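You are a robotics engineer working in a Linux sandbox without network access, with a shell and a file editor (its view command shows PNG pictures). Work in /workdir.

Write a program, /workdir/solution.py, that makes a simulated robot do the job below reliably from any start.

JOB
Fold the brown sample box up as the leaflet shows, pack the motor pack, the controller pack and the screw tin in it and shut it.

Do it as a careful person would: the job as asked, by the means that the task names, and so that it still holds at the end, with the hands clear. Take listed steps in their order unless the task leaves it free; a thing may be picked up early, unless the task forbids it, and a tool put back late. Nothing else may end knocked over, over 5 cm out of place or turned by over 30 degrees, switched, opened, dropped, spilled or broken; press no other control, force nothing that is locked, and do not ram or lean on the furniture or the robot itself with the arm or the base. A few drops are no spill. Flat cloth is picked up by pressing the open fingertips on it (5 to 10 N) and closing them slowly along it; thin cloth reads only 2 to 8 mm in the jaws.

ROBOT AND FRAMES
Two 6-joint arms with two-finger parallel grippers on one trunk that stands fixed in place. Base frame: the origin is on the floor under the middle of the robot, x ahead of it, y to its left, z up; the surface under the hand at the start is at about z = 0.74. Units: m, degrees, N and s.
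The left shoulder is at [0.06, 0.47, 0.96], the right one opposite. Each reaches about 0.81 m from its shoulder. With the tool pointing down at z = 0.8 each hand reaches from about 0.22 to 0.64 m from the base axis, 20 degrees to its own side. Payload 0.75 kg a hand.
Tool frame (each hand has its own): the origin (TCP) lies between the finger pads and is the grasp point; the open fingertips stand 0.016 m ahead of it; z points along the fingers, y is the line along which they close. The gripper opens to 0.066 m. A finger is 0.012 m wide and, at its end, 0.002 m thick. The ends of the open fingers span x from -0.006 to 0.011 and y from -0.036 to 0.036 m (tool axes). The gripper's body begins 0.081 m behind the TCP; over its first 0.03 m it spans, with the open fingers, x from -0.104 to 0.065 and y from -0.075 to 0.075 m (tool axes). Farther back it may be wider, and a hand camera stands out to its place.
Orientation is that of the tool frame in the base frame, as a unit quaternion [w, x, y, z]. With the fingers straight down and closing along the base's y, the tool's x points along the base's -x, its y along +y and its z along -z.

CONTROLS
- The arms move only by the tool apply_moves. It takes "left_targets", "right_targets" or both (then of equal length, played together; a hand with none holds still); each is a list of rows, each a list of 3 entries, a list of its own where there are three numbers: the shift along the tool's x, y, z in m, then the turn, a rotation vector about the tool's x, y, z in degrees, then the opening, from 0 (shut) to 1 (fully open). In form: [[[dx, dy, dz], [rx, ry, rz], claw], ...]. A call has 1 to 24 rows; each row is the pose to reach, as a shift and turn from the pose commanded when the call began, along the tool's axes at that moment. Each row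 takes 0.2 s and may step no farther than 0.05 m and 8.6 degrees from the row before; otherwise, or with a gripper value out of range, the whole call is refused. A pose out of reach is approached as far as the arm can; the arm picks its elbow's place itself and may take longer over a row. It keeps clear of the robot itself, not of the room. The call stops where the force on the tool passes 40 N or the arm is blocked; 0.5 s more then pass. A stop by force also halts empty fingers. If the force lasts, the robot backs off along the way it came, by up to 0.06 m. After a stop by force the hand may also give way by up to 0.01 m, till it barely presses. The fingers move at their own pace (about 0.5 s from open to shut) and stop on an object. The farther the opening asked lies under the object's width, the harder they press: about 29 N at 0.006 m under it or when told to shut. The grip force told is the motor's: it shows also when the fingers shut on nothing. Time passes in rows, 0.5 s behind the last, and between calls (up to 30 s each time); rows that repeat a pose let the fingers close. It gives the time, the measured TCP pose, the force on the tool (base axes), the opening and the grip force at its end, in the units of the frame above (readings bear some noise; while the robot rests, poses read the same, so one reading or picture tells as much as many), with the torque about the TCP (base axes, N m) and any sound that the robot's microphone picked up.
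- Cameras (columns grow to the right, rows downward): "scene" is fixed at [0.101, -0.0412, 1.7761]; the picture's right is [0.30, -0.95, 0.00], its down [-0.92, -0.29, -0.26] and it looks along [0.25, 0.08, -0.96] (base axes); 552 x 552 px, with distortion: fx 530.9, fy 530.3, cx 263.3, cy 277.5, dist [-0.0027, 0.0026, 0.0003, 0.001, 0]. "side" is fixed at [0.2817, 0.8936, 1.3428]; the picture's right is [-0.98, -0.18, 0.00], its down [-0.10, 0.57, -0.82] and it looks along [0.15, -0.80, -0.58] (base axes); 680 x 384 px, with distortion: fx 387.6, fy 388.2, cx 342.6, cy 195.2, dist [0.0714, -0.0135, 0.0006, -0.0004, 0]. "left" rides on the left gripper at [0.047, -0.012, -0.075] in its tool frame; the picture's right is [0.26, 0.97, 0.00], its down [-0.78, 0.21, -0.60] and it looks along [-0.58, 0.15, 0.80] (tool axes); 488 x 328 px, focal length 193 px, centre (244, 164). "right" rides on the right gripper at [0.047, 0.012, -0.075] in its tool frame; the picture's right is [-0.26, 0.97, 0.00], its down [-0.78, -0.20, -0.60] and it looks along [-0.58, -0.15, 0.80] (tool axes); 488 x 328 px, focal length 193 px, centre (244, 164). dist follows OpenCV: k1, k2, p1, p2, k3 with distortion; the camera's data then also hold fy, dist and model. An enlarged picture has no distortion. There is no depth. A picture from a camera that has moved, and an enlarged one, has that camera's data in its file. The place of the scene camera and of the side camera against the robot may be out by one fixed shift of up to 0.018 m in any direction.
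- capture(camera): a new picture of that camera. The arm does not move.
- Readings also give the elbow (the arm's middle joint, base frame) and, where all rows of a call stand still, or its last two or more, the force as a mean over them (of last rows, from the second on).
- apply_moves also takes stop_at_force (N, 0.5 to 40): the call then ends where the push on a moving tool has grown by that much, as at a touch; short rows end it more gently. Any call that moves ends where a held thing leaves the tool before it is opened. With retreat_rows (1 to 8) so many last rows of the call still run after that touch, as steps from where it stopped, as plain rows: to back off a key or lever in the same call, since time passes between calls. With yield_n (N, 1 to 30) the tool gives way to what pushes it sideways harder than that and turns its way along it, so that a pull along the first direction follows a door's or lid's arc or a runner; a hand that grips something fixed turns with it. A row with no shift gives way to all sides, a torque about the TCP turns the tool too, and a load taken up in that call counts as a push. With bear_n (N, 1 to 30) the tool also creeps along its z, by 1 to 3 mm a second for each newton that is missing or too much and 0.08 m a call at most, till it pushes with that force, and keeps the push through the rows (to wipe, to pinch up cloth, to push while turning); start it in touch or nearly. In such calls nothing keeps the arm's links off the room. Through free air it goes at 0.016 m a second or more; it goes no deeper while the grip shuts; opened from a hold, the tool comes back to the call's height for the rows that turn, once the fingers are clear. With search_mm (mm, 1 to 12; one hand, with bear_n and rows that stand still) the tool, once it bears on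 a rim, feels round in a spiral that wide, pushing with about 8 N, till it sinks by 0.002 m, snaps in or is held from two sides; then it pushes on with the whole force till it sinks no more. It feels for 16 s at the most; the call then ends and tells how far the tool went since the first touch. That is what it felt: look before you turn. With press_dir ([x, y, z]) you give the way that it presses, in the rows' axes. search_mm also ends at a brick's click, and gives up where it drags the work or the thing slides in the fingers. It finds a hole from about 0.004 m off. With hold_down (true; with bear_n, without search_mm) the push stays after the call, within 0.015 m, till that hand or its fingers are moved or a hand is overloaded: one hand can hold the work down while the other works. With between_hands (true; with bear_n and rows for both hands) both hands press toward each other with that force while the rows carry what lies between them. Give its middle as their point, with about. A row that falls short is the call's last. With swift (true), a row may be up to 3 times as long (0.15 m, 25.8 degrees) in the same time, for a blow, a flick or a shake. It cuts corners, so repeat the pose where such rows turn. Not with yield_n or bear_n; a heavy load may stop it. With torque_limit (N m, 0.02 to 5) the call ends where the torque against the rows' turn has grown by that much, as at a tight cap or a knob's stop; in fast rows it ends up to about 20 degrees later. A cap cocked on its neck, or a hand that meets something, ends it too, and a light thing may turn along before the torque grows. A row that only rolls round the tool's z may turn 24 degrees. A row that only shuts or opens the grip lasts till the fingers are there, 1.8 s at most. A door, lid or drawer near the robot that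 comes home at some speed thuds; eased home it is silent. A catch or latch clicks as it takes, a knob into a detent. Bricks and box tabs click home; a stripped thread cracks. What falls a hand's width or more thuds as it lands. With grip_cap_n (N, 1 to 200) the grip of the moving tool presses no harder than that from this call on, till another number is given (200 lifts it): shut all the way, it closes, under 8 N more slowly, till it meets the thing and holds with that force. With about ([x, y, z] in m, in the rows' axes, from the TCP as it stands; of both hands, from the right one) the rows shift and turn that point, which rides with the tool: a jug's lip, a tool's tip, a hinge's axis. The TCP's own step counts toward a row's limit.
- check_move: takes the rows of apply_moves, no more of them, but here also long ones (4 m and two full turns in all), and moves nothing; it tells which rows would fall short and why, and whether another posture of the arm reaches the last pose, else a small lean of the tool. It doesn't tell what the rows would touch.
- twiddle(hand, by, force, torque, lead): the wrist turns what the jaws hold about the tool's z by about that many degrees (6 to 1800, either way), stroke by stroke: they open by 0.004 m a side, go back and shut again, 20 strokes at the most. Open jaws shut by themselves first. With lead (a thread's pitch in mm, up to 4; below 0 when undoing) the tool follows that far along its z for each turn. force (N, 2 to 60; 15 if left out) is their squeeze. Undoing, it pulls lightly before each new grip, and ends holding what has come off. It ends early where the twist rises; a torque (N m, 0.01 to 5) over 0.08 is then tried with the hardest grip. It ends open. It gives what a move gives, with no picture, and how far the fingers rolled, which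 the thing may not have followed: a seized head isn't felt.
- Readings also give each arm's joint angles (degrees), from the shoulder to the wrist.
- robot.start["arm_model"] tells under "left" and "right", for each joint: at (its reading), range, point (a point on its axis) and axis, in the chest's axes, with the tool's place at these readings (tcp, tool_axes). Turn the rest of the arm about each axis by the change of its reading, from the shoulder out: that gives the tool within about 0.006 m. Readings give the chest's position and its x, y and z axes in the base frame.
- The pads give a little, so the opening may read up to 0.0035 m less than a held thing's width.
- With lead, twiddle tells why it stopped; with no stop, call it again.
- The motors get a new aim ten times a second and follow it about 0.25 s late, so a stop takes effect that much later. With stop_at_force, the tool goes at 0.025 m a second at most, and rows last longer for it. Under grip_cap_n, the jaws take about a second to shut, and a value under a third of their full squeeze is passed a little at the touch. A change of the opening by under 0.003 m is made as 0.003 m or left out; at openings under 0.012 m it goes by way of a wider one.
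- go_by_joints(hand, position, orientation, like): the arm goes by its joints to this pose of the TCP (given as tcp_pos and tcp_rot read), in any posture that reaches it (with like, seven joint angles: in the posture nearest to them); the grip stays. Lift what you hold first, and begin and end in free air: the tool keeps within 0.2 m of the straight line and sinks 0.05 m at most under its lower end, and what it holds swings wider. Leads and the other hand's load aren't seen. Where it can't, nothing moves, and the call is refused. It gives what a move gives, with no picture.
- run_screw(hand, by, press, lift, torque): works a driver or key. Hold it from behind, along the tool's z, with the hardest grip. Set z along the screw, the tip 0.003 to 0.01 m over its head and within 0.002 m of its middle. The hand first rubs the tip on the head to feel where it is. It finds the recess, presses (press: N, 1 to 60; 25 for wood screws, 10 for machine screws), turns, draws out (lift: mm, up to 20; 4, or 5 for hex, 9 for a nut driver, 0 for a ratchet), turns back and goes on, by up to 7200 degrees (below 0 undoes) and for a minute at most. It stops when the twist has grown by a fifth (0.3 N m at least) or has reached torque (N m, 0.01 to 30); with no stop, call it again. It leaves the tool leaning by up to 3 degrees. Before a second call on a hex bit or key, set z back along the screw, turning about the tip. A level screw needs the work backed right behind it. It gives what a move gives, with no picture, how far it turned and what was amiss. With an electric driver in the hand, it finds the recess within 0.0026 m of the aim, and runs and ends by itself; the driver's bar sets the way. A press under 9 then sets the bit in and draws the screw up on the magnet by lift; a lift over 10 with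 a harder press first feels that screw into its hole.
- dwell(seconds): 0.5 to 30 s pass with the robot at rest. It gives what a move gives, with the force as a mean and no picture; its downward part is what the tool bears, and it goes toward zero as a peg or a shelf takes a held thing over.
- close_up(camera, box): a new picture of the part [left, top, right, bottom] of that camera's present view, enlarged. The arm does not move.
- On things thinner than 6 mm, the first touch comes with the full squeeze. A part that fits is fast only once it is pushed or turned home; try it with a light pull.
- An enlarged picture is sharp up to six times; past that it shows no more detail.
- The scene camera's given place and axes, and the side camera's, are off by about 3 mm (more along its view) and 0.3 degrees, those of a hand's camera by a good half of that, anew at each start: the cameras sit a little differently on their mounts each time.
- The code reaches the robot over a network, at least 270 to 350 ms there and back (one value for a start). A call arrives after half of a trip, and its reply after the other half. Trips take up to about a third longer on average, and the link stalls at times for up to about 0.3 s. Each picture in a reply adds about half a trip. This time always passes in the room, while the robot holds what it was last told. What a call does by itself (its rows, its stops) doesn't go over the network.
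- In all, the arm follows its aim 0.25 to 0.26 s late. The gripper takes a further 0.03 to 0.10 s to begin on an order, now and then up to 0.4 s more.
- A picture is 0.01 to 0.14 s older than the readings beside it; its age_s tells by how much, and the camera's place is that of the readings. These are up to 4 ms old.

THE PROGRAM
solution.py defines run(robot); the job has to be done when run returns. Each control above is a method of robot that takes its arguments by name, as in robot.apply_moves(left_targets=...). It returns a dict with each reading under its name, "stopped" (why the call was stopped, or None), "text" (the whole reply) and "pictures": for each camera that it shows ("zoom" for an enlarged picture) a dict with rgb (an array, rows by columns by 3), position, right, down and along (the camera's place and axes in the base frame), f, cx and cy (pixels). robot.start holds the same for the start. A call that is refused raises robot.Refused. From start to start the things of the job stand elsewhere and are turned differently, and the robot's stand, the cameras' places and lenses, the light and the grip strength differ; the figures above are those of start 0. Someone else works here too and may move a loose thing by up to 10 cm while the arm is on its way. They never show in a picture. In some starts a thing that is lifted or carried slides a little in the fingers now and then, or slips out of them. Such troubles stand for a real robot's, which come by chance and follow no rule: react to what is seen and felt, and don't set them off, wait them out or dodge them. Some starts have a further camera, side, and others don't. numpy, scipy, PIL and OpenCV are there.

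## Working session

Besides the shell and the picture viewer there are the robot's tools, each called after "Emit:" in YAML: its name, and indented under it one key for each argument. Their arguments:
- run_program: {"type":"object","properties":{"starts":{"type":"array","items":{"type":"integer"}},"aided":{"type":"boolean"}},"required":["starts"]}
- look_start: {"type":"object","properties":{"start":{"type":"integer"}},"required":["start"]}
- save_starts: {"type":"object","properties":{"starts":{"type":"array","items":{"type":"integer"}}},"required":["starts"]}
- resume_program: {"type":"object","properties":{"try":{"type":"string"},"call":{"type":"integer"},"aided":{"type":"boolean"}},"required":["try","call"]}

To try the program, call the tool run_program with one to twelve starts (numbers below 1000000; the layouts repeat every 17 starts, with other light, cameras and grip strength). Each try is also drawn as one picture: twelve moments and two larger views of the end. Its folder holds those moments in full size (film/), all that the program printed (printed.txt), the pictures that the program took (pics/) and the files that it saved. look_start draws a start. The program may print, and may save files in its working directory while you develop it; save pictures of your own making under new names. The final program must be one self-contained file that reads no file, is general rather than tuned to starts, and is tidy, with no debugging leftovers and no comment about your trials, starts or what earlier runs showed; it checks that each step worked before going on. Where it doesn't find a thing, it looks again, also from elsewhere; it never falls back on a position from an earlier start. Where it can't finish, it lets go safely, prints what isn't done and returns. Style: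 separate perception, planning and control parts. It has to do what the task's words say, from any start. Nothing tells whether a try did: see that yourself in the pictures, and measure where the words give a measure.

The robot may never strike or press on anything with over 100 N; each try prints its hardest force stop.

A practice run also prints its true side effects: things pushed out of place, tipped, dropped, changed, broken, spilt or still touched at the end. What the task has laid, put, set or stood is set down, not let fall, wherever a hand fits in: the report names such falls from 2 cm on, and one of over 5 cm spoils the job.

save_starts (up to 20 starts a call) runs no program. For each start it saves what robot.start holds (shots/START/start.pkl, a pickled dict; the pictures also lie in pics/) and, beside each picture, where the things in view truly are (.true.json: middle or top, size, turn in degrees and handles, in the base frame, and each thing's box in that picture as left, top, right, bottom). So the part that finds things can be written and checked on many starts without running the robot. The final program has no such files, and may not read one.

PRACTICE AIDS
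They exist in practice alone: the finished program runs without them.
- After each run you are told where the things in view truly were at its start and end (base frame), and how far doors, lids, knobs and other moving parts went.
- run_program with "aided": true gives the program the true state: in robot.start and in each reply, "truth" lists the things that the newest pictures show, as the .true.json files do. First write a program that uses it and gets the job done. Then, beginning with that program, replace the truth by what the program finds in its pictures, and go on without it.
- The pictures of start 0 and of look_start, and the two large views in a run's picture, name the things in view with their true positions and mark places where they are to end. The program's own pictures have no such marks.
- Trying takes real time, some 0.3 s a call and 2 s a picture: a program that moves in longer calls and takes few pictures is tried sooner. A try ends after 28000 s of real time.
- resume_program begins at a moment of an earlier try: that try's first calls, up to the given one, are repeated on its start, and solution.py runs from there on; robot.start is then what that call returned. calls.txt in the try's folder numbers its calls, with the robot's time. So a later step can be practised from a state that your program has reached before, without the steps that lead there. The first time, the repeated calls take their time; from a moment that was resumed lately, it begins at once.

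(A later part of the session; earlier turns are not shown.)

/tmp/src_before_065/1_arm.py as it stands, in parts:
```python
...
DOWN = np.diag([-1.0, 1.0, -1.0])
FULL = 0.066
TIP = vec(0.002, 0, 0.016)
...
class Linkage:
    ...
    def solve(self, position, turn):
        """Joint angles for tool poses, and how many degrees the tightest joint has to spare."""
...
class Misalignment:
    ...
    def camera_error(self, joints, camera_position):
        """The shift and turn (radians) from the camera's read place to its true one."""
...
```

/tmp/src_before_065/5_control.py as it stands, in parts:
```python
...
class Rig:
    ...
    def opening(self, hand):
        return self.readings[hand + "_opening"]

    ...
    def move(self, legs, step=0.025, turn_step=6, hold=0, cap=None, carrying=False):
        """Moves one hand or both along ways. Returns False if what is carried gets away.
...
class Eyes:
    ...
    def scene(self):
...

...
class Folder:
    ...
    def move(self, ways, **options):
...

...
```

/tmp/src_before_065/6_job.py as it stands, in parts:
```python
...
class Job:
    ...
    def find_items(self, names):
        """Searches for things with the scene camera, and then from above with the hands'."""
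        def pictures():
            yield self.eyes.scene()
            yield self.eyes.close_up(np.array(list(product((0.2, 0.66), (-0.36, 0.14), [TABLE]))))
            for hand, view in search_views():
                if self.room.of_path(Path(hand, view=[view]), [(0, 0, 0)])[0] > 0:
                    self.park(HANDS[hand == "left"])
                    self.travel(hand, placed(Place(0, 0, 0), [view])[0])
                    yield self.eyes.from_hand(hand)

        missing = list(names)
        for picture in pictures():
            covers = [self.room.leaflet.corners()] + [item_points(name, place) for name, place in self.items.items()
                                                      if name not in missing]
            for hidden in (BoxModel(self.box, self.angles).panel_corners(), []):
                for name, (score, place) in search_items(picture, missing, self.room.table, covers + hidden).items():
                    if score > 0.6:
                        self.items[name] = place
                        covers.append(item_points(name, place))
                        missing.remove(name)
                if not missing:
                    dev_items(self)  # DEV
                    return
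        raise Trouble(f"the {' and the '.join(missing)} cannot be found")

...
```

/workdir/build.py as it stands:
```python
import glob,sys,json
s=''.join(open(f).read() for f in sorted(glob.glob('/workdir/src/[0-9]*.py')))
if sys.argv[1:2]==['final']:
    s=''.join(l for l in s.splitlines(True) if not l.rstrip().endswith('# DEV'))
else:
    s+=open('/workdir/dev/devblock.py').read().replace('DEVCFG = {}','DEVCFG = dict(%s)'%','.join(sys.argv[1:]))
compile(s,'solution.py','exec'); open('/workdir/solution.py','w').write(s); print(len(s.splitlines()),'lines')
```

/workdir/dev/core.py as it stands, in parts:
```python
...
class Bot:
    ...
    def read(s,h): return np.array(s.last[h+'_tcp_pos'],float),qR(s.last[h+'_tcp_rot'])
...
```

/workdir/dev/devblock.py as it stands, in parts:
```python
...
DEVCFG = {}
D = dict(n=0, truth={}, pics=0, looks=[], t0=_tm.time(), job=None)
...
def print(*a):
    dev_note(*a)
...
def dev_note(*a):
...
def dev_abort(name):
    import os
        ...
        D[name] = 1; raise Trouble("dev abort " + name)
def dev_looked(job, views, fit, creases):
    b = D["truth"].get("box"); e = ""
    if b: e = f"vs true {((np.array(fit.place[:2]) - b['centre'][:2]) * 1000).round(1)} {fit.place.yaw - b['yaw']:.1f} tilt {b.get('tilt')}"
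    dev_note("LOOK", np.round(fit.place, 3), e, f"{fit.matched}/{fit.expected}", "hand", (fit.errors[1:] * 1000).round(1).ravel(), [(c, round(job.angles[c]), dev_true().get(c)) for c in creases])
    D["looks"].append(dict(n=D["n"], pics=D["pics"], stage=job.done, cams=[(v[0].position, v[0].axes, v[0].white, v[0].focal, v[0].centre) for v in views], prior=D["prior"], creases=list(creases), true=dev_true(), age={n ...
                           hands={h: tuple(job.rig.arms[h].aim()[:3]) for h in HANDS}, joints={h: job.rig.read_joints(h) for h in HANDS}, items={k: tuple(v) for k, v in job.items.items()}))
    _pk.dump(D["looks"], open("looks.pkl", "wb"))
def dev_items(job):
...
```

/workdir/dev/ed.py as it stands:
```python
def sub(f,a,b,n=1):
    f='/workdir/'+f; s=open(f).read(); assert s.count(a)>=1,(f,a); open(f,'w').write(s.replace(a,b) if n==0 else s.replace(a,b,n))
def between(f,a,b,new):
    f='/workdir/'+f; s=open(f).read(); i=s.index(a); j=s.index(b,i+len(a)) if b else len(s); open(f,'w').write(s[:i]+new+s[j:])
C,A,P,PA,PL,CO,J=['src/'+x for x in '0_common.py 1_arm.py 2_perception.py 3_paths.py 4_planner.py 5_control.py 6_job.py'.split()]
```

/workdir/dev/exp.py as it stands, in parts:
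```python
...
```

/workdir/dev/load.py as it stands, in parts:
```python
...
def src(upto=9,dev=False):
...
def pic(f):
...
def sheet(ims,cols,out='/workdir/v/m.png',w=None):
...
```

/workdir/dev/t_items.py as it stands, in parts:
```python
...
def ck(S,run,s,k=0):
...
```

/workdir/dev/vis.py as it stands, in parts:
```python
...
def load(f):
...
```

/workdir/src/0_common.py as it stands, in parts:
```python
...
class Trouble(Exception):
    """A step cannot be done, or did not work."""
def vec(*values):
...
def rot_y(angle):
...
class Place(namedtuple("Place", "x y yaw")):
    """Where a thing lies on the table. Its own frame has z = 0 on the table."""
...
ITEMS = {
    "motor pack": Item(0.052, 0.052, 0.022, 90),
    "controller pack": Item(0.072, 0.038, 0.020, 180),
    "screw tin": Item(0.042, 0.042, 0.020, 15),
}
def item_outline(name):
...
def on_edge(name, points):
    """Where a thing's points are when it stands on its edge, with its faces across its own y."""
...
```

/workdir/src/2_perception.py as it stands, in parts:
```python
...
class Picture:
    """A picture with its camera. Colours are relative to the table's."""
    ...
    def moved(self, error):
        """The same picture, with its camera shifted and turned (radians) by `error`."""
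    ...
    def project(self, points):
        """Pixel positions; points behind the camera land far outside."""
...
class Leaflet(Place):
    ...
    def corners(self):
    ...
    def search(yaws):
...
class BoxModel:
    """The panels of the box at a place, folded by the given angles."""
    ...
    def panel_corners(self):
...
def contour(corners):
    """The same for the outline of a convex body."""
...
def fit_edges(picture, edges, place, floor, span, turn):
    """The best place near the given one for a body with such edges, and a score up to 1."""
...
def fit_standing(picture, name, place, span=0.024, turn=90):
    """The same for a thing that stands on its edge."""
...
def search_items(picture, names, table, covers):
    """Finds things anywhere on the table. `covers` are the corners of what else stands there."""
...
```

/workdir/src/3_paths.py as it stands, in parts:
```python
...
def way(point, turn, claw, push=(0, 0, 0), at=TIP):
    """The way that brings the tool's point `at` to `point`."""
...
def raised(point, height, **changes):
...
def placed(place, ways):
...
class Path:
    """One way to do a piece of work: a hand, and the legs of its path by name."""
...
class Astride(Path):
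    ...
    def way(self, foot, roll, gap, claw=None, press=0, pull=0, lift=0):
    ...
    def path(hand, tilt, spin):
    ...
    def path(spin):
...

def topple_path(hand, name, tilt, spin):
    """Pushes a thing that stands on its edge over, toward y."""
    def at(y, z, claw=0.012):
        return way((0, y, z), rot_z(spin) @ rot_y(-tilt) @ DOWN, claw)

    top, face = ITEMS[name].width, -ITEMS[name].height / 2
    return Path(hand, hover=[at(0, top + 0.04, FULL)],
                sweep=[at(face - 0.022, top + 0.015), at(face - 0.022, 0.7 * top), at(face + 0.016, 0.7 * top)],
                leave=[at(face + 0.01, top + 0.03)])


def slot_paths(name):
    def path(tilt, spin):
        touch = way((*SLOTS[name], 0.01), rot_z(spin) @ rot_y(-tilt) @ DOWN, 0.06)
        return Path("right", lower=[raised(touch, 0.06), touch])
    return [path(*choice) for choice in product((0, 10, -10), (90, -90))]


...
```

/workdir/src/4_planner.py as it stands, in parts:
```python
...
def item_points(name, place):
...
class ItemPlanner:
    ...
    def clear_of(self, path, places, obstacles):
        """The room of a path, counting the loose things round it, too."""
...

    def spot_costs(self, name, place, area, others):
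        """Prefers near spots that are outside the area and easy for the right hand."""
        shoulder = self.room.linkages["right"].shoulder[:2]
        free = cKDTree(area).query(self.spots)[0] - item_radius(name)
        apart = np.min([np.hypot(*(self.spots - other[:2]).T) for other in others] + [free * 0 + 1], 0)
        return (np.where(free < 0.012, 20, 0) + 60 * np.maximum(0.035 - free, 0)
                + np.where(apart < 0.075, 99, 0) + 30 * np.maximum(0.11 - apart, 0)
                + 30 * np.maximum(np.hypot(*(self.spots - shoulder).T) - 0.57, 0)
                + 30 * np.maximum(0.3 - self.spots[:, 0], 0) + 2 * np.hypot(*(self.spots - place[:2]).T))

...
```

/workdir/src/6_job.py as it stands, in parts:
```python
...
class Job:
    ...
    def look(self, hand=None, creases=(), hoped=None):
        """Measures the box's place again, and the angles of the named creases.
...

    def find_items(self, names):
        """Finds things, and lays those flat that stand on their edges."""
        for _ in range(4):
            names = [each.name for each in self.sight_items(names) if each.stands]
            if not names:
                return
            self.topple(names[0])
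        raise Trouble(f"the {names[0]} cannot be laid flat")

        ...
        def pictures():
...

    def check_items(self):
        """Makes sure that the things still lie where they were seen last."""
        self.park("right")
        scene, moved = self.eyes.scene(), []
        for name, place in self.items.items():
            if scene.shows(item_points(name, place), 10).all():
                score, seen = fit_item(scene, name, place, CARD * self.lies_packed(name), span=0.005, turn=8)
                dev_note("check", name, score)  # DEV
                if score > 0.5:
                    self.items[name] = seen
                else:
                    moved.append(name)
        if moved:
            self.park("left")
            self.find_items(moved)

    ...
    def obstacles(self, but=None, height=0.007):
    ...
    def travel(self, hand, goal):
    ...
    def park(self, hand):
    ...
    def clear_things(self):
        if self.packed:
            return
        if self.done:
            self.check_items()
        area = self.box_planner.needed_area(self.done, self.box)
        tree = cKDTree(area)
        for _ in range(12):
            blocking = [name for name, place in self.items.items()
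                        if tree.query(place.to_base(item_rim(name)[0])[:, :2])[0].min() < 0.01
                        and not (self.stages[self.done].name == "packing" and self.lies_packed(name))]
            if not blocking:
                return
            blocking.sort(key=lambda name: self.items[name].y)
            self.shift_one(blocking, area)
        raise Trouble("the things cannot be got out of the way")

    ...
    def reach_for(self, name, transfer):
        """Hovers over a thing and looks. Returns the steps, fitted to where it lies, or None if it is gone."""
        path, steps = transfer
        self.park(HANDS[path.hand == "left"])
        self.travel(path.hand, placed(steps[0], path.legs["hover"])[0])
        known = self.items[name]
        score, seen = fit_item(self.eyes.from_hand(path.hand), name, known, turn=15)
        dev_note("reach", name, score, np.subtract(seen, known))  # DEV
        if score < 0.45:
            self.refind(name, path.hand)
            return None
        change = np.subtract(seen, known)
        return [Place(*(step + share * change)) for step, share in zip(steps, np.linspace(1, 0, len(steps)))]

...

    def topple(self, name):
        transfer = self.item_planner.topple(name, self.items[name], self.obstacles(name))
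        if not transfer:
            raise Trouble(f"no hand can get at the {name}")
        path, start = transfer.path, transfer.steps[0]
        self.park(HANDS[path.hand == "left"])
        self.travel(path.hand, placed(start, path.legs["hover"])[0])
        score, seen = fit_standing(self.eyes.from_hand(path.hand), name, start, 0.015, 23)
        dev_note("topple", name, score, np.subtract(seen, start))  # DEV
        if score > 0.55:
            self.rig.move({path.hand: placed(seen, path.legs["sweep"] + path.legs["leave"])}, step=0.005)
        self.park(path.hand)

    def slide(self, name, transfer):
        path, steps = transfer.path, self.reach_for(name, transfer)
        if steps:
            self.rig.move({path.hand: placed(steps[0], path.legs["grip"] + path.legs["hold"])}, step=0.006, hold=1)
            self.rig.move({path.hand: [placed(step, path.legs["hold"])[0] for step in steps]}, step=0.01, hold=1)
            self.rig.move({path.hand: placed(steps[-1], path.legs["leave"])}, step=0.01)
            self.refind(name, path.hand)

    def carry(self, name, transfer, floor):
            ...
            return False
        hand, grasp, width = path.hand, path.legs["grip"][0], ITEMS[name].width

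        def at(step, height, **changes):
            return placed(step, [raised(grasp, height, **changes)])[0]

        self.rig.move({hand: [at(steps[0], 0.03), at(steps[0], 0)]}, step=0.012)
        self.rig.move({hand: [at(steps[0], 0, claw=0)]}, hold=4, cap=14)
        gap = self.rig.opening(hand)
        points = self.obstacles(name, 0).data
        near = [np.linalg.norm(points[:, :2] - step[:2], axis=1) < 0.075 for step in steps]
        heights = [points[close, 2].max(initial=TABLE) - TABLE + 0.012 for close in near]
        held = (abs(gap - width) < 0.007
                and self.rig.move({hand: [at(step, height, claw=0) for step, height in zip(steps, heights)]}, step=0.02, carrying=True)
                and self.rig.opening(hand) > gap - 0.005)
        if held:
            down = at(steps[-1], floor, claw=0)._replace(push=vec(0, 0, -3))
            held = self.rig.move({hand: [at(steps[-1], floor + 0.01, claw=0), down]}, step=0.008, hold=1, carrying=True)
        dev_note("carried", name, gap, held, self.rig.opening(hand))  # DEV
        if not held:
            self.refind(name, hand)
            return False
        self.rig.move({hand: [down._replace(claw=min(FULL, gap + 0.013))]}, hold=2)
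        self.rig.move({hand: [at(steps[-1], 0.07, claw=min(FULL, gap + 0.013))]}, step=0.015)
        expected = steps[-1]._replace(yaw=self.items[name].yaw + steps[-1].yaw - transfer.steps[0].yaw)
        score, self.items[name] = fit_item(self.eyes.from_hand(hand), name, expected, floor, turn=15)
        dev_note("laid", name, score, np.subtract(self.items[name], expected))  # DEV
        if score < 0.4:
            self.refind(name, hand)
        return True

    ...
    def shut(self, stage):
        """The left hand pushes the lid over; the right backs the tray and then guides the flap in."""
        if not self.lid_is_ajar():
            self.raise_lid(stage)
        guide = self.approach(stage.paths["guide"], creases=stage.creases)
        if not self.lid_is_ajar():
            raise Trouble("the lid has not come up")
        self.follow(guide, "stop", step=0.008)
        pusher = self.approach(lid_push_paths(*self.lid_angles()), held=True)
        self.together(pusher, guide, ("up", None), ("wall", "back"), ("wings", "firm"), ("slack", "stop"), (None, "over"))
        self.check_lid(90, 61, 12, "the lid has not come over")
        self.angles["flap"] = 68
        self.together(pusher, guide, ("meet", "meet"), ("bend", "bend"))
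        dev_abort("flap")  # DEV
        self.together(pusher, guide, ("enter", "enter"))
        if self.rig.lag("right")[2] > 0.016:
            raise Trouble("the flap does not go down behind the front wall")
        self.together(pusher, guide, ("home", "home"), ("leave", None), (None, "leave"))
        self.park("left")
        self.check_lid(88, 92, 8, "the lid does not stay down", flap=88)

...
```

```bash
cd /workdir && cat > dev/t_st.py <<'E'
import sys,re,time; sys.path.insert(0,'/workdir/dev')
from t_items import *
S=src(5); cand=[]; S.print=lambda *a: cand.append(a[1])
def handpic(K,f):
    hand='left' if 'left' in f.split('/')[-1] else 'right'
    data=pic(f); p=S.Picture(data,K['whites'][hand]); arm=K['arms'][hand]
    c0=pickle.load(open('/workdir/shots/0/start.pkl','rb')); w,x,y,z=c0[hand+'_tcp_rot']; R0=S.Rotation.from_quat([x,y,z,w]).as_matrix(); q=S.Picture(c0['pictures'][hand],np.ones(3))
    R=p.axes.T@q.axes@R0; t=p.position-R@(R0.T@(q.position-c0[hand+'_tcp_pos']))
    j=arm.linkage.solve(t,R)[0]; return p.moved(arm.misalignment.camera_error(j,p.position))
def anypic(K,f):
    return handpic(K,f) if re.search('left|right',f.split('/')[-1]) else S.Picture(pic(f),K['whites']['scene']).moved(K['err'])
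if __name__=='__main__':
    K=ck(S,'064',16,9); d='/workdir/runs/064_start16/pics/'
    for f in ('550_scene','551_zoom','553_right','558_right','561_right','802_scene','803_zoom'):
        p=anypic(K,d+f+'.png'); t=time.time(); cand.clear()
        r=S.search_items(p,['screw tin'],K['table'],S.BoxModel(K['own']['box'],K['own']['angles']).panel_corners()+[K['leaflet'].corners()])
        sc,pl=S.fit_standing(p,'screw tin',S.Place(.5,-.14,0))
        print(f,cand[0],[np.round(e.place,3) for e in r],'direct',round(sc,2),np.round(pl,3),round(time.time()-t,1))
    for run,ss in (('064',(0,1,3,4,6,7,9,12,13,14,15,16)),('057',(2,5,10,11))):
      for s in ss:
        K=ck(S,run,s); d=f'/workdir/runs/{run}_start{s}'; f=sorted(glob.glob(d+'/pics/*scene.png'),key=lambda f:int(f.split('/')[-1].split('_')[0]))[2]; cand.clear()
        p=anypic(K,f); t=time.time()
        r=S.search_items(p,S.ITEMS,K['table'],S.BoxModel(K['own']['box'],{}).panel_corners()+[K['leaflet'].corners()]); t=time.time()-t
        print(s,[(e.name[:3]+'S'*e.stands,round(float(e.score),2),round(float(S.fit_standing(p,e.name,e.place)[0]),2)) for e in r],[c for c in cand[0] if c[0].endswith('S')],round(t,1))
E
python3 dev/t_st.py
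```

```text
550_scene [('scr', 0.54), ('scr', 0.54)] [array([ 0.503, -0.143,  0.   ])] direct 0.36 [ 0.486 -0.13  49.5  ] 0.6
551_zoom [('scr', 0.59), ('scr', 0.14), ('scr', 0.59), ('scr', 0.14)] [array([ 0.502, -0.143,  0.   ])] direct 0.48 [ 0.488 -0.132 52.5  ] 0.7
553_right [('scr', 0.4), ('scr', 0.51), ('scr', 0.26), ('scr', 0.18)] [array([ 0.509, -0.133,  0.   ])] direct 0.56 [  0.487  -0.139 -76.   ] 0.5
558_right [('scr', 0.68), ('scr', 0.54), ('scr', 0.18), ('scr', 0.21)] [array([ 0.499, -0.135,  0.   ])] direct 0.58 [ 0.49  -0.139 81.   ] 0.5
561_right [('scr', 0.52), ('scr', 0.33), ('scr', 0.21), ('scr', 0.19)] [array([ 0.495, -0.139,  0.   ])] direct 0.52 [ 0.492 -0.14  82.5  ] 0.5
802_scene [('scr', 0.46), ('scr', 0.53)] [array([ 0.517, -0.13 ,  0.   ])] direct 0.32 [ 0.5   -0.117 49.5  ] 0.5
803_zoom [('scr', 0.5), ('scr', 0.57), ('scr', 0.15), ('scr', 0.14)] [array([ 0.516, -0.132,  0.   ])] direct 0.51 [  0.507  -0.127 -90.   ] 0.6
0 [('scr', 0.83, 0.66), ('mot', 0.78, 0.26), ('con', 0.72, 0.46)] [] 2.2
1 [('scr', 0.85, 0.75), ('mot', 0.76, 0.56), ('con', 0.74, 0.74)] [('scrS', 0.75)] 2.2
3 [('scr', 0.84, 0.69), ('mot', 0.77, 0.63), ('con', 0.76, 0.79)] [] 1.8
4 [('scr', 0.86, 0.62), ('mot', 0.86, 0.31), ('con', 0.78, 0.53)] [] 2.3
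6 [('scr', 0.88, 0.71), ('motS', 0.85, 0.85), ('con', 0.79, 0.58)] [('motS', 0.85)] 1.9
7 [('scr', 0.87, 0.73), ('con', 0.8, 0.63), ('mot', 0.79, 0.56)] [] 1.9
9 [('scr', 0.85, 0.75), ('con', 0.83, 0.67), ('mot', 0.81, 0.79)] [('motS', 0.79)] 1.9
12 [('scr', 0.84, 0.7), ('con', 0.73, 0.46), ('mot', 0.63, 0.53)] [] 2.4
13 [('scr', 0.84, 0.66), ('con', 0.78, 0.3), ('mot', 0.74, 0.31)] [] 2.1
14 [('scr', 0.84, 0.63), ('con', 0.76, 0.37), ('mot', 0.66, 0.55)] [] 2.4
15 [('scr', 0.79, 0.65), ('con', 0.76, 0.73), ('mot', 0.75, 0.69)] [] 1.9
16 [('scr', 0.88, 0.71), ('mot', 0.81, 0.59), ('con', 0.79, 0.74)] [] 1.9
2 [('scr', 0.86, 0.52), ('mot', 0.8, 0.48), ('con', 0.8, 0.58)] [] 1.8
5 [('scr', 0.82, 0.65), ('mot', 0.8, 0.28), ('con', 0.74, 0.49)] [] 2.1
10 [('scr', 0.8, 0.7), ('con', 0.75, 0.65), ('mot', 0.69, 0.6)] [] 2.1
11 [('mot', 0.82, 0.56), ('scr', 0.81, 0.58), ('con', 0.77, 0.31)] [] 1.9
```

```bash
cd /workdir && cat > /tmp/t.py <<'E'
import sys; sys.path.insert(0,'/workdir/dev')
from t_st import *
import cv2
K=ck(S,'064',16,9); d='/workdir/runs/064_start16/pics/'; name='screw tin'; ims=[]
corners=S.on_edge(name,np.vstack([np.insert(S.item_outline(name),2,z,1) for z in (0,.02)]))
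for f in ('550_scene','551_zoom','553_right','558_right','561_right','803_zoom'):
    p=anypic(K,d+f+'.png'); sc,pl=S.fit_edges(p,S.contour(corners),S.Place(.5,-.14,0),0,.024,90)
    print(f,round(sc,2),np.round(pl,3),S.fit_standing(p,name,S.Place(.5,-.14,0))[0])
    pts=p.project(S.contour(corners)(p,pl)[0]); c=pts.mean(0).astype(int); h=int(np.ptp(pts,axis=0).max()); im=pic(d+f+'.png')['rgb'][c[1]-h:c[1]+h,c[0]-h:c[0]+h]
    k=240/(2*h); im=cv2.resize(im,None,fx=k,fy=k,interpolation=cv2.INTER_CUBIC)
    for q in (pts-(c-h))*k: cv2.circle(im,tuple(q.astype(int)),1,(255,0,0),-1)
    ims.append(im)
sheet(ims,6)
E
python3 /tmp/t.py
```

```text
550_scene 0.49 [ 0.486 -0.13  49.5  ] 0.35868830096145654
551_zoom 0.51 [ 0.488 -0.132 52.5  ] 0.47623383888996346
553_right 0.56 [  0.487  -0.139 -76.   ] 0.5576267670543059
558_right 0.58 [ 0.49  -0.139 81.   ] 0.5750181129812351
561_right 0.52 [ 0.492 -0.14  82.5  ] 0.5206619443317014
803_zoom 0.51 [  0.507  -0.127 -90.   ] 0.5148465904217373
```

View /workdir/v/m.png

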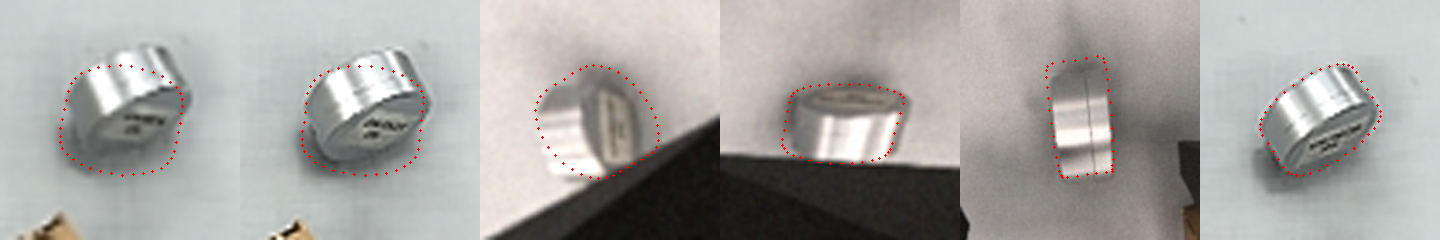

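```bash
cd /workdir && cp /tmp/src_before_065/2_perception.py /tmp/src_before_065/0_common.py src/ && python3 - <<'E'
import sys; sys.path.insert(0,'dev')
from ed import *
between(PA,'def topple_path(','def slot_paths(','''def topple_path(grasp, name, side):
    """Lets go of a thing that stands on its edge, and pushes it over with one finger."""
    touch = grasp.legs["grip"][0]._replace(claw=FULL)
    high = raised(touch, 0.7 * ITEMS[name].width - 0.005)
    beyond = high._replace(position=high.position + vec(0, side * (FULL / 2 + 0.016 - ITEMS[name].height / 2), 0))
    return Path(grasp.hand, sweep=[touch] * 3 + [high, beyond, raised(beyond, 0.04)])


''')
between(PL,'    def topple(','    def spot_costs(','''    def topple(self, name, grasp, place, obstacles):
        """The path that tips a standing thing toward the side where there is more room."""
        paths = [topple_path(grasp, name, side) for side in (1, -1)]
        rooms = [self.clear_of(path, place, obstacles)[0] for path in paths]
        if max(rooms) < -5:
            raise Trouble(f"there is no room to lay the {name} flat")
        return paths[int(np.argmax(rooms))]

''')
s=open('/tmp/src_before_065/6_job.py').read()
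old=s[s.index('    def find_items('):s.index('    def check_items(')]
between(J,'    def find_items(','    def check_items(',old)
between(J,'        missing = list(names)\n','    def check_items(','''        missing, doubtful = list(names), dict.fromkeys(names, (0.42, None))
        for picture in pictures():
            covers = [self.room.leaflet.corners()] + [item_points(name, place) for name, place in self.items.items()
                                                      if name not in missing]
            for hidden in (BoxModel(self.box, self.angles).panel_corners(), []):
                for name, (score, place) in search_items(picture, missing, self.room.table, covers + hidden).items():
                    if score > 0.6:
                        self.items[name] = place
                        covers.append(item_points(name, place))
                        missing.remove(name)
                    elif score > doubtful[name][0]:
                        doubtful[name] = score, place
                if not missing:
                    dev_items(self)  # DEV
                    return
        # A thing that has fallen on its edge matches its model poorly; the fingers will tell.
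        for name in missing:
            if doubtful[name][1] is None:
                raise Trouble(f"the {name} cannot be found")
            self.items[name] = doubtful[name][1]

''')
between(J,'    def topple(self','    def slide(self','')
sub(J,'if score < 0.45:\n            self.refind','if score < 0.4:\n            self.refind')
sub(J,'''        gap = self.rig.opening(hand)
        points =''','''        gap = self.rig.opening(hand)
        if abs(gap - ITEMS[name].height) < 0.005:
            topple = self.item_planner.topple(name, path, steps[0], self.obstacles(name))
            self.rig.move({hand: placed(steps[0], topple.legs["sweep"])}, step=0.005)
        points =''')
E
grep -n "def carry" -A40 src/6_job.py | head -48
```

```text
306:    def carry(self, name, transfer, floor):
307-        """Takes a thing, carries it as low as what lies between allows, and sets it down."""
308-        path, steps = transfer.path, self.reach_for(name, transfer)
309-        if not steps:
310-            return False
311-        hand, grasp, width = path.hand, path.legs["grip"][0], ITEMS[name].width
312-
313-        def at(step, height, **changes):
314-            return placed(step, [raised(grasp, height, **changes)])[0]
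315-
316-        self.rig.move({hand: [at(steps[0], 0.03), at(steps[0], 0)]}, step=0.012)
317-        self.rig.move({hand: [at(steps[0], 0, claw=0)]}, hold=4, cap=14)
318-        gap = self.rig.opening(hand)
319-        if abs(gap - ITEMS[name].height) < 0.005:
320-            topple = self.item_planner.topple(name, path, steps[0], self.obstacles(name))
321-            self.rig.move({hand: placed(steps[0], topple.legs["sweep"])}, step=0.005)
322-        points = self.obstacles(name, 0).data
323-        near = [np.linalg.norm(points[:, :2] - step[:2], axis=1) < 0.075 for step in steps]
324-        heights = [points[close, 2].max(initial=TABLE) - TABLE + 0.012 for close in near]
325-        held = (abs(gap - width) < 0.007
326-                and self.rig.move({hand: [at(step, height, claw=0) for step, height in zip(steps, heights)]}, step=0.02, carrying=True)
327-                and self.rig.opening(hand) > gap - 0.005)
328-        if held:
329-            down = at(steps[-1], floor, claw=0)._replace(push=vec(0, 0, -3))
330-            held = self.rig.move({hand: [at(steps[-1], floor + 0.01, claw=0), down]}, step=0.008, hold=1, carrying=True)
331-        dev_note("carried", name, gap, held, self.rig.opening(hand))  # DEV
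332-        if not held:
333-            self.refind(name, hand)
334-            return False
335-        self.rig.move({hand: [down._replace(claw=min(FULL, gap + 0.013))]}, hold=2)
336-        self.rig.move({hand: [at(steps[-1], 0.07, claw=min(FULL, gap + 0.013))]}, step=0.015)
337-        expected = steps[-1]._replace(yaw=self.items[name].yaw + steps[-1].yaw - transfer.steps[0].yaw)
338-        score, self.items[name] = fit_item(self.eyes.from_hand(hand), name, expected, floor, turn=15)
339-        dev_note("laid", name, score, np.subtract(self.items[name], expected))  # DEV
340-        if score < 0.4:
341-            self.refind(name, hand)
342-        return True
343-
344-    def lies_packed(self, name):
345-        """Whether a thing lies in the box, clear of where the wings and the flap go."""
346-        x, y, _ = self.box.to_own(self.items[name].to_base(item_rim(name)[0])).T
```

```bash
cd /workdir && python3 - <<'E'
import sys; sys.path.insert(0,'dev')
from ed import *
sub(J,'''        self.check_items()
        for _ in range(10):''','''        self.check_items()
        dev_stand(self)  # DEV
        for _ in range(10):''')
sub('dev/devblock.py','def dev_looked(','''def dev_stand(job):
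    import os
    name = DEVCFG.get("stand", {}).get(int(os.getcwd().rsplit("_start", 1)[1].split("_")[0]))
    if not name or D.get("stood"): return
    D["stood"] = 1; it = ITEMS[name]; pl = job.items[name]; best = (-99,)
    for a, b in ((42, -42), (-42, 42)):
        def at(t, z, claw): return way((0, 0, z), rot_y(t) @ DOWN, claw, at=TIP - (0, 0, 0.005))
        z0, z1 = it.height / 2 + 0.001, it.length / 2 + 0.002
        path = Path("right", hover=[at(a, 0.06, FULL)], grip=[at(a, z0, FULL)], shut=[at(a, z0, 0)], turn=[at(a, z1 + 0.012, 0)] + [at(t, z1 + 0.012, 0) for t in np.linspace(a, b, 8)] + [at(b, z1, 0)], leave=[at(b, z1, FULL)] * 4 + [at(b, 0.09, FULL)])
        for spin in range(0, 360, it.period):
            p = pl._replace(yaw=pl.yaw + spin); r = job.item_planner.clear_of(path, p, job.obstacles(name))[0]
            if r > best[0]: best = (r, path, p)
    r, path, p = best; dev_note("STAND room", r)
    if r < 0: return
    job.travel("right", placed(p, path.legs["hover"])[0])
    for leg in ("grip", "shut", "turn", "leave"): job.rig.move({"right": placed(p, path.legs[leg])}, step=0.008, hold=3, cap=14)
    job.park("right"); job.find_items([name]); dev_note("STOOD", D["truth"].get(name))
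def dev_looked(''')
E
python3 build.py 'stand={1:"screw tin",9:"motor pack",13:"screw tin"}' && python3 dev/t_plan.py 2>&1 | tail -20
```

```text
2816 lines
7 leaflet [ 0.638  0.14  -5.5  ] box [  0.392   0.152 -21.   ]
    20 27 38 ->[ 0.39 -0.06  0.  ]l 34 22 20 28 31 33 26 39 t 1.7 0.3
8 leaflet [0.515 0.358 1.   ] box [0.352 0.165 9.   ]
    20 ->[ 0.4   0.16 10.  ]l 24 17 ->[ 0.39 -0.06  5.  ]l 22 22 22 ->[ 0.38 -0.1   0.  ]r 18 16 24 42 37 t 0.9 0.3
9 leaflet [ 0.613  0.078 -3.5  ] box [0.343 0.16  4.   ]
    ->[0.43 0.14 4.  ]l 16 20 29 ->[  0.39  -0.04 -10.  ]l 18 13 18 17 16 33 32 31 t 1.3 0.3
10 leaflet [0.688 0.255 6.   ] box [ 0.49   0.165 12.   ]
    ->[ 0.45  0.18 12.  ]l 24 20 ->[ 0.41 -0.06 15.  ]l 20 21 18 21 ->[ 0.42 -0.02 -5.  ]r 18 19 34 15 27 t 1.2 0.3
11 leaflet [ 0.64   0.235 10.   ] box [  0.338   0.142 -15.   ]
    39 ->[  0.39   0.12 -10.  ]l 21 44 ->[ 0.39 -0.06  0.  ]l 34 22 20 28 31 33 26 39 t 1.6 0.3
12 leaflet [  0.545   0.348 -12.   ] box [  0.333   0.198 -20.   ]
    21 ->[ 0.39  0.2  -5.  ]l 19 16 ->[ 0.39 -0.06 10.  ]l 23 23 23 ->[0.38 0.06 0.  ]r 18 ->[0.37 0.   5.  ]l 22 49 20 27 t 0.9 0.2
13 leaflet [0.658 0.223 1.5  ] box [ 0.352  0.188 18.   ]
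    54 ->[  0.38   0.16 -25.  ]l 26 36 ->[ 0.39 -0.06  0.  ]l 34 22 20 28 31 33 26 39 t 1.7 0.3
14 leaflet [  0.52   0.22 -12.  ] box [ 0.365  0.207 -7.   ]
    ->[ 0.35  0.24 -7.  ]l 21 ->[ 0.39  0.2  -5.  ]l 19 18 ->[ 0.37 -0.02  5.  ]l 23 12 18 ->[  0.35   0.08 -10.  ]l 20 ->[0.35 0.02 0.  ]l 27 37 20 37 t 0.7 0.3
15 leaflet [ 0.6    0.183 -9.5  ] box [  0.349   0.119 -23.   ]
    25 ->[  0.39   0.12 -10.  ]l 21 44 ->[ 0.39 -0.06  0.  ]l 34 22 20 28 31 33 26 39 t 1.4 0.3
16 leaflet [  0.56    0.265 -12.   ] box [0.294 0.227 1.   ]
    30 ->[  0.39   0.16 -10.  ]l 21 26 ->[ 0.38 -0.04  0.  ]l 29 17 25 18 16 40 33 43 t 1.0 0.3
```

```bash
cd /workdir && python3 - <<'E'
import sys; sys.path.insert(0,'dev')
from ed import *
sub(J,'''        dev_abort("flap")  # DEV
''','''        dev_try(lambda: self.look("right", ["lid", "flap"], {"lid": 65, "flap": 92}))  # DEV
        dev_abort("flap")  # DEV
''')
sub('dev/devblock.py','def dev_looked(','''def dev_try(f):
    try: f()
    except Trouble as t: dev_note("DEVTRY", t)
def dev_looked(''')
E
python3 build.py 'stand={1:"screw tin",9:"motor pack",13:"screw tin"}'
```

```text
2820 lines
```

Emit:
run_program:
  starts: [1,2,3,4,5,8,9,10,11,12,13,16]
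  aided: true

```text
start 1: the program ran to its end; ended at 755 s after 355 calls; force stops 0; side effects: none; picture: runs/065_start1/film.png
truly, at the start (base frame, m): brown sample box middle [0.325, 0.171, 0.741], turned 3.0 degrees; motor pack middle [0.288, -0.169, 0.751], turned 172.0 degrees; brown sample box inside top [0.325, 0.173, 0.743], turned 3.0 degrees; controller pack middle [0.613, -0.116, 0.75], turned 64.0 degrees; screw tin middle [0.54, 0.054, 0.75], turned -127.0 degrees; brown sample box inner wall middle [0.334, 0.015, 0.741], turned to -0.0 degrees (shut 90.0, open 0.0); brown sample box wall top middle [0.332, 0.042, 0.741], turned to -0.0 degrees (shut 90.0, open 0.0); brown sample box front wall middle [0.331, 0.07, 0.741], turned to -0.0 degrees (shut 90.0, open 0.0); brown sample box back wall middle [0.32, 0.272, 0.741], turned to -0.0 degrees (shut 90.0, open 0.0); brown sample box left front ear middle [0.215, 0.062, 0.741], turned to -0.0 degrees (shut 90.0, open 0.0); brown sample box right front ear middle [0.447, 0.075, 0.741], turned to -0.0 degrees (shut 90.0, open 0.0); brown sample box right back ear middle [0.436, 0.278, 0.741], turned to 0.0 degrees (shut 90.0, open 0.0); brown sample box right side middle [0.441, 0.177, 0.741], turned to 0.0 degrees (shut 90.0, open 0.0); brown sample box lid middle [0.314, 0.368, 0.741], turned to 0.0 degrees (shut 90.0, open 0.0); brown sample box left back ear middle [0.204, 0.265, 0.741], turned to 0.0 degrees (shut 90.0, open 0.0); brown sample box left side middle [0.209, 0.165, 0.741], turned to 0.0 degrees (shut 90.0, open 0.0)
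truly, at the end (base frame, m): brown sample box middle [0.374, -0.061, 0.741], turned 3.0 degrees; motor pack middle [0.295, -0.319, 0.751], turned 173.0 degrees; brown sample box inside top [0.373, -0.059, 0.743], turned 3.0 degrees; controller pack middle [0.613, -0.116, 0.75], turned 64.0 degrees; screw tin middle [0.54, 0.054, 0.75], turned -127.0 degrees
truly, parts that move: brown sample box inner wall turns from 90 (shut) to 0 (open) degrees: -0 at the start, -0 to 108.8 on the way, 86.4 at the end; brown sample box wall top turns from 90 (shut) to 0 (open) degrees: -0 at the start, -0 to 97.1 on the way, 92.7 at the end; brown sample box front wall turns from 90 (shut) to 0 (open) degrees: -0 at the start, -0 to 90.5 on the way, 89.4 at the end; brown sample box back wall turns from 90 (shut) to 0 (open) degrees: -0 at the start, -1.9 to 0.5 on the way, -0 at the end; brown sample box left front ear turns from 90 (shut) to 0 (open) degrees: -0 at the start, -4.9 to 144.3 on the way, 89.6 at the end; brown sample box right front ear turns from 90 (shut) to 0 (open) degrees: -0 at the start, -9.5 to 143.7 on the way, 89.6 at the end; brown sample box right back ear turns from 90 (shut) to 0 (open) degrees: 0 at the start, -9.5 to 172 on the way, 92 at the end; brown sample box right side turns from 90 (shut) to 0 (open) degrees: 0 at the start, 0 to 139.4 on the way, 91.5 at the end
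s[self.done])
    ~~~~~~~~~~~~~^^^^^^^^^^^^^^^^^^^^^^^^^^^^^^^^^^^^^^^^^^
  File "solution.py", line 2163, in do_stage
    return work(stage)
  File "solution.py", line 2479, in pack
    dev_stand(self)  # DEV
    ~~~~~~~~~^^^^^^
  File "solution.py", line 2758, in dev_stand
    r, path, p = best; dev_note("STAND room", r)
    ^^^^^^^^^^
ValueError: not enough values to unpack (expected 3, got 1)

start 2: the program ran to its end; ended at 1027 s after 481 calls; force stops 1, the hardest at 40 N; side effects: none; picture: runs/065_start2/film.png
truly, at the start (base frame, m): brown sample box middle [0.424, 0.049, 0.741], turned -10.0 degrees; motor pack middle [0.551, -0.141, 0.751], turned -167.0 degrees; brown sample box inside top [0.424, 0.05, 0.743], turned -10.0 degrees; controller pack middle [0.385, -0.208, 0.75], turned -7.0 degrees; screw tin middle [0.229, -0.073, 0.75], turned -1.0 degrees; brown sample box left side middle [0.31, 0.068, 0.741], turned to 0.0 degrees (shut 90.0, open 0.0); brown sample box left back ear middle [0.327, 0.168, 0.741], turned to 0.0 degrees (shut 90.0, open 0.0); brown sample box back wall middle [0.441, 0.149, 0.741], turned to -0.0 degrees (shut 90.0, open 0.0); brown sample box left front ear middle [0.293, -0.033, 0.741], turned to -0.0 degrees (shut 90.0, open 0.0); brown sample box left lid wing middle [0.354, 0.264, 0.741], turned to 0.0 degrees (shut 90.0, open 0.0); brown sample box front wall middle [0.407, -0.051, 0.741], turned to -0.0 degrees (shut 90.0, open 0.0); brown sample box lid middle [0.457, 0.243, 0.741], turned to 0.0 degrees (shut 90.0, open 0.0); brown sample box wall top middle [0.402, -0.079, 0.741], turned to -0.0 degrees (shut 90.0, open 0.0); brown sample box right side middle [0.539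, 0.029, 0.741], turned to 0.0 degrees (shut 90.0, open 0.0); brown sample box inner wall middle [0.398, -0.106, 0.741], turned to 0.0 degrees (shut 90.0, open 0.0); brown sample box right back ear middle [0.555, 0.129, 0.741], turned to 0.0 degrees (shut 90.0, open 0.0)
truly, at the end (base frame, m): brown sample box middle [0.383, -0.082, 0.741], turned -3.0 degrees; motor pack middle [0.347, -0.058, 0.754], turned -93.0 degrees; brown sample box inside top [0.383, -0.08, 0.743], turned -3.0 degrees; controller pack middle [0.423, -0.074, 0.753], turned -92.0 degrees; screw tin middle [0.352, -0.113, 0.753], turned 71.0 degrees; brown sample box wall top middle [0.379, -0.155, 0.79], turned to 92.6 degrees (shut 90.0, open 0.0); brown sample box left front ear middle [0.317, -0.152, 0.766], turned to 89.6 degrees (shut 90.0, open 0.0); brown sample box front wall middle [0.379, -0.159, 0.766], turned to 89.4 degrees (shut 90.0, open 0.0)
truly, parts that move: brown sample box left side turns from 90 (shut) to 0 (open) degrees: 0 at the start, 0 to 137.9 on the way, 90.1 at the end; brown sample box left back ear turns from 90 (shut) to 0 (open) degrees: 0 at the start, -6.4 to 172 on the way, 90.4 at the end; brown sample box back wall turns from 90 (shut) to 0 (open) degrees: -0 at the start, -1.2 to 90.6 on the way, 87.6 at the end; brown sample box left front ear turns from 90 (shut) to 0 (open) degrees: -0 at the start, -6.4 to 144.8 on the way, 89.6 at the end; brown sample box left lid wing turns from 90 (shut) to 0 (open) degrees: 0 at the start, 0 to 171.8 on the way, 93.7 at the end; brown sample box front wall turns from 90 (shut) to 0 (open) degrees: -0 at the start, -0 to 90.5 on the way, 89.4 at the end; brown sample box lid turns from 90 (shut) to 0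 (open) degrees: 0 at the start, 0 to 93.9 on the way, 93.9 at the end; brown sample box wall top turns from 90 (shut) to 0 (open) degrees: -0 at the start, -0 to 97 on the way, 92.6 at the end
far side, attempt 1: a move was stopped in row 14 (left hand): the force on the tool passed its limit at 40 N (the readings are from after the stop); 
The box is folded, packed and shut.
END 11 FW=89 WT=93 IW=86 BW=88 lid=94 flap=86 FS=91 FFE=90 FBE=91 fw_=95 NS=90 NFE=90 NBE=90 nw_=94 clock 1027 real 1956 cpu 26

start 3: the program ran to its end; ended at 1039 s after 486 calls; force stops 1, the hardest at 42 N; side effects: none; picture: runs/065_start3/film.png
truly, at the start (base frame, m): brown sample box middle [0.449, 0.189, 0.741], turned 6.0 degrees; motor pack middle [0.276, -0.166, 0.751], turned -103.0 degrees; brown sample box inside top [0.449, 0.191, 0.743], turned 6.0 degrees; controller pack middle [0.523, -0.097, 0.75], turned 30.0 degrees; screw tin middle [0.368, -0.153, 0.75], turned -34.0 degrees; brown sample box left side middle [0.333, 0.177, 0.741], turned to 0.0 degrees (shut 90.0, open 0.0); brown sample box left front ear middle [0.344, 0.075, 0.741], turned to -0.0 degrees (shut 90.0, open 0.0); brown sample box front wall middle [0.459, 0.089, 0.741], turned to -0.0 degrees (shut 90.0, open 0.0); brown sample box left back ear middle [0.323, 0.277, 0.741], turned to 0.0 degrees (shut 90.0, open 0.0); brown sample box wall top middle [0.462, 0.061, 0.741], turned to -0.0 degrees (shut 90.0, open 0.0); brown sample box inner wall middle [0.465, 0.034, 0.741], turned to -0.0 degrees (shut 90.0, open 0.0); brown sample box back wall middle [0.438, 0.29, 0.741], turned to -0.0 degrees (shut 90.0, open 0.0); brown sample box left lid wing middle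 [0.323, 0.378, 0.741], turned to 0.0 degrees (shut 90.0, open 0.0); brown sample box right side middle [0.564, 0.202, 0.741], turned to 0.0 degrees (shut 90.0, open 0.0); brown sample box right front ear middle [0.575, 0.1, 0.741], turned to -0.0 degrees (shut 90.0, open 0.0); brown sample box lid middle [0.428, 0.386, 0.741], turned to 0.0 degrees (shut 90.0, open 0.0)
truly, at the end (base frame, m): brown sample box middle [0.386, -0.059, 0.741], turned 0.0 degrees; motor pack middle [0.347, -0.031, 0.754], turned -90.0 degrees; brown sample box inside top [0.386, -0.057, 0.743], turned 0.0 degrees; controller pack middle [0.423, -0.04, 0.753], turned 91.0 degrees; screw tin middle [0.357, -0.089, 0.753], turned -35.0 degrees
truly, parts that move: brown sample box left side turns from 90 (shut) to 0 (open) degrees: 0 at the start, 0 to 136.5 on the way, 89.6 at the end; brown sample box left front ear turns from 90 (shut) to 0 (open) degrees: -0 at the start, -4 to 145.3 on the way, 89.6 at the end; brown sample box front wall turns from 90 (shut) to 0 (open) degrees: -0 at the start, -0 to 90.5 on the way, 89.4 at the end; brown sample box left back ear turns from 90 (shut) to 0 (open) degrees: 0 at the start, -4 to 172 on the way, 89.4 at the end; brown sample box wall top turns from 90 (shut) to 0 (open) degrees: -0 at the start, -0 to 96.3 on the way, 90.5 at the end; brown sample box inner wall turns from 90 (shut) to 0 (open) degrees: -0 at the start, -0 to 109.2 on the way, 88.7 at the end; brown sample box back wall turns from 90 (shut) to 0 (open) degrees: -0 at the start, -2.3 to 90.6 on the way, 87.2 at the end; brown sample box left lid wing turns from 90 (shut) to 0 (open) degrees: 0 at the start, 0 to 172 on the way, 94.6 at the end
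lid, attempt 1: a move was stopped in row 10 (right hand): the force on the tool passed its limit at 42 N (the readings are from after the stop); the 
The box is folded, packed and shut.
END 11 FW=89 WT=90 IW=89 BW=87 lid=90 flap=89 FS=91 FFE=90 FBE=90 fw_=96 NS=90 NFE=90 NBE=89 nw_=95 clock 1039 real 2039 cpu 26

start 4: the program ran to its end; ended at 1076 s after 484 calls; force stops 1, the hardest at 42 N; side effects: none; picture: runs/065_start4/film.png
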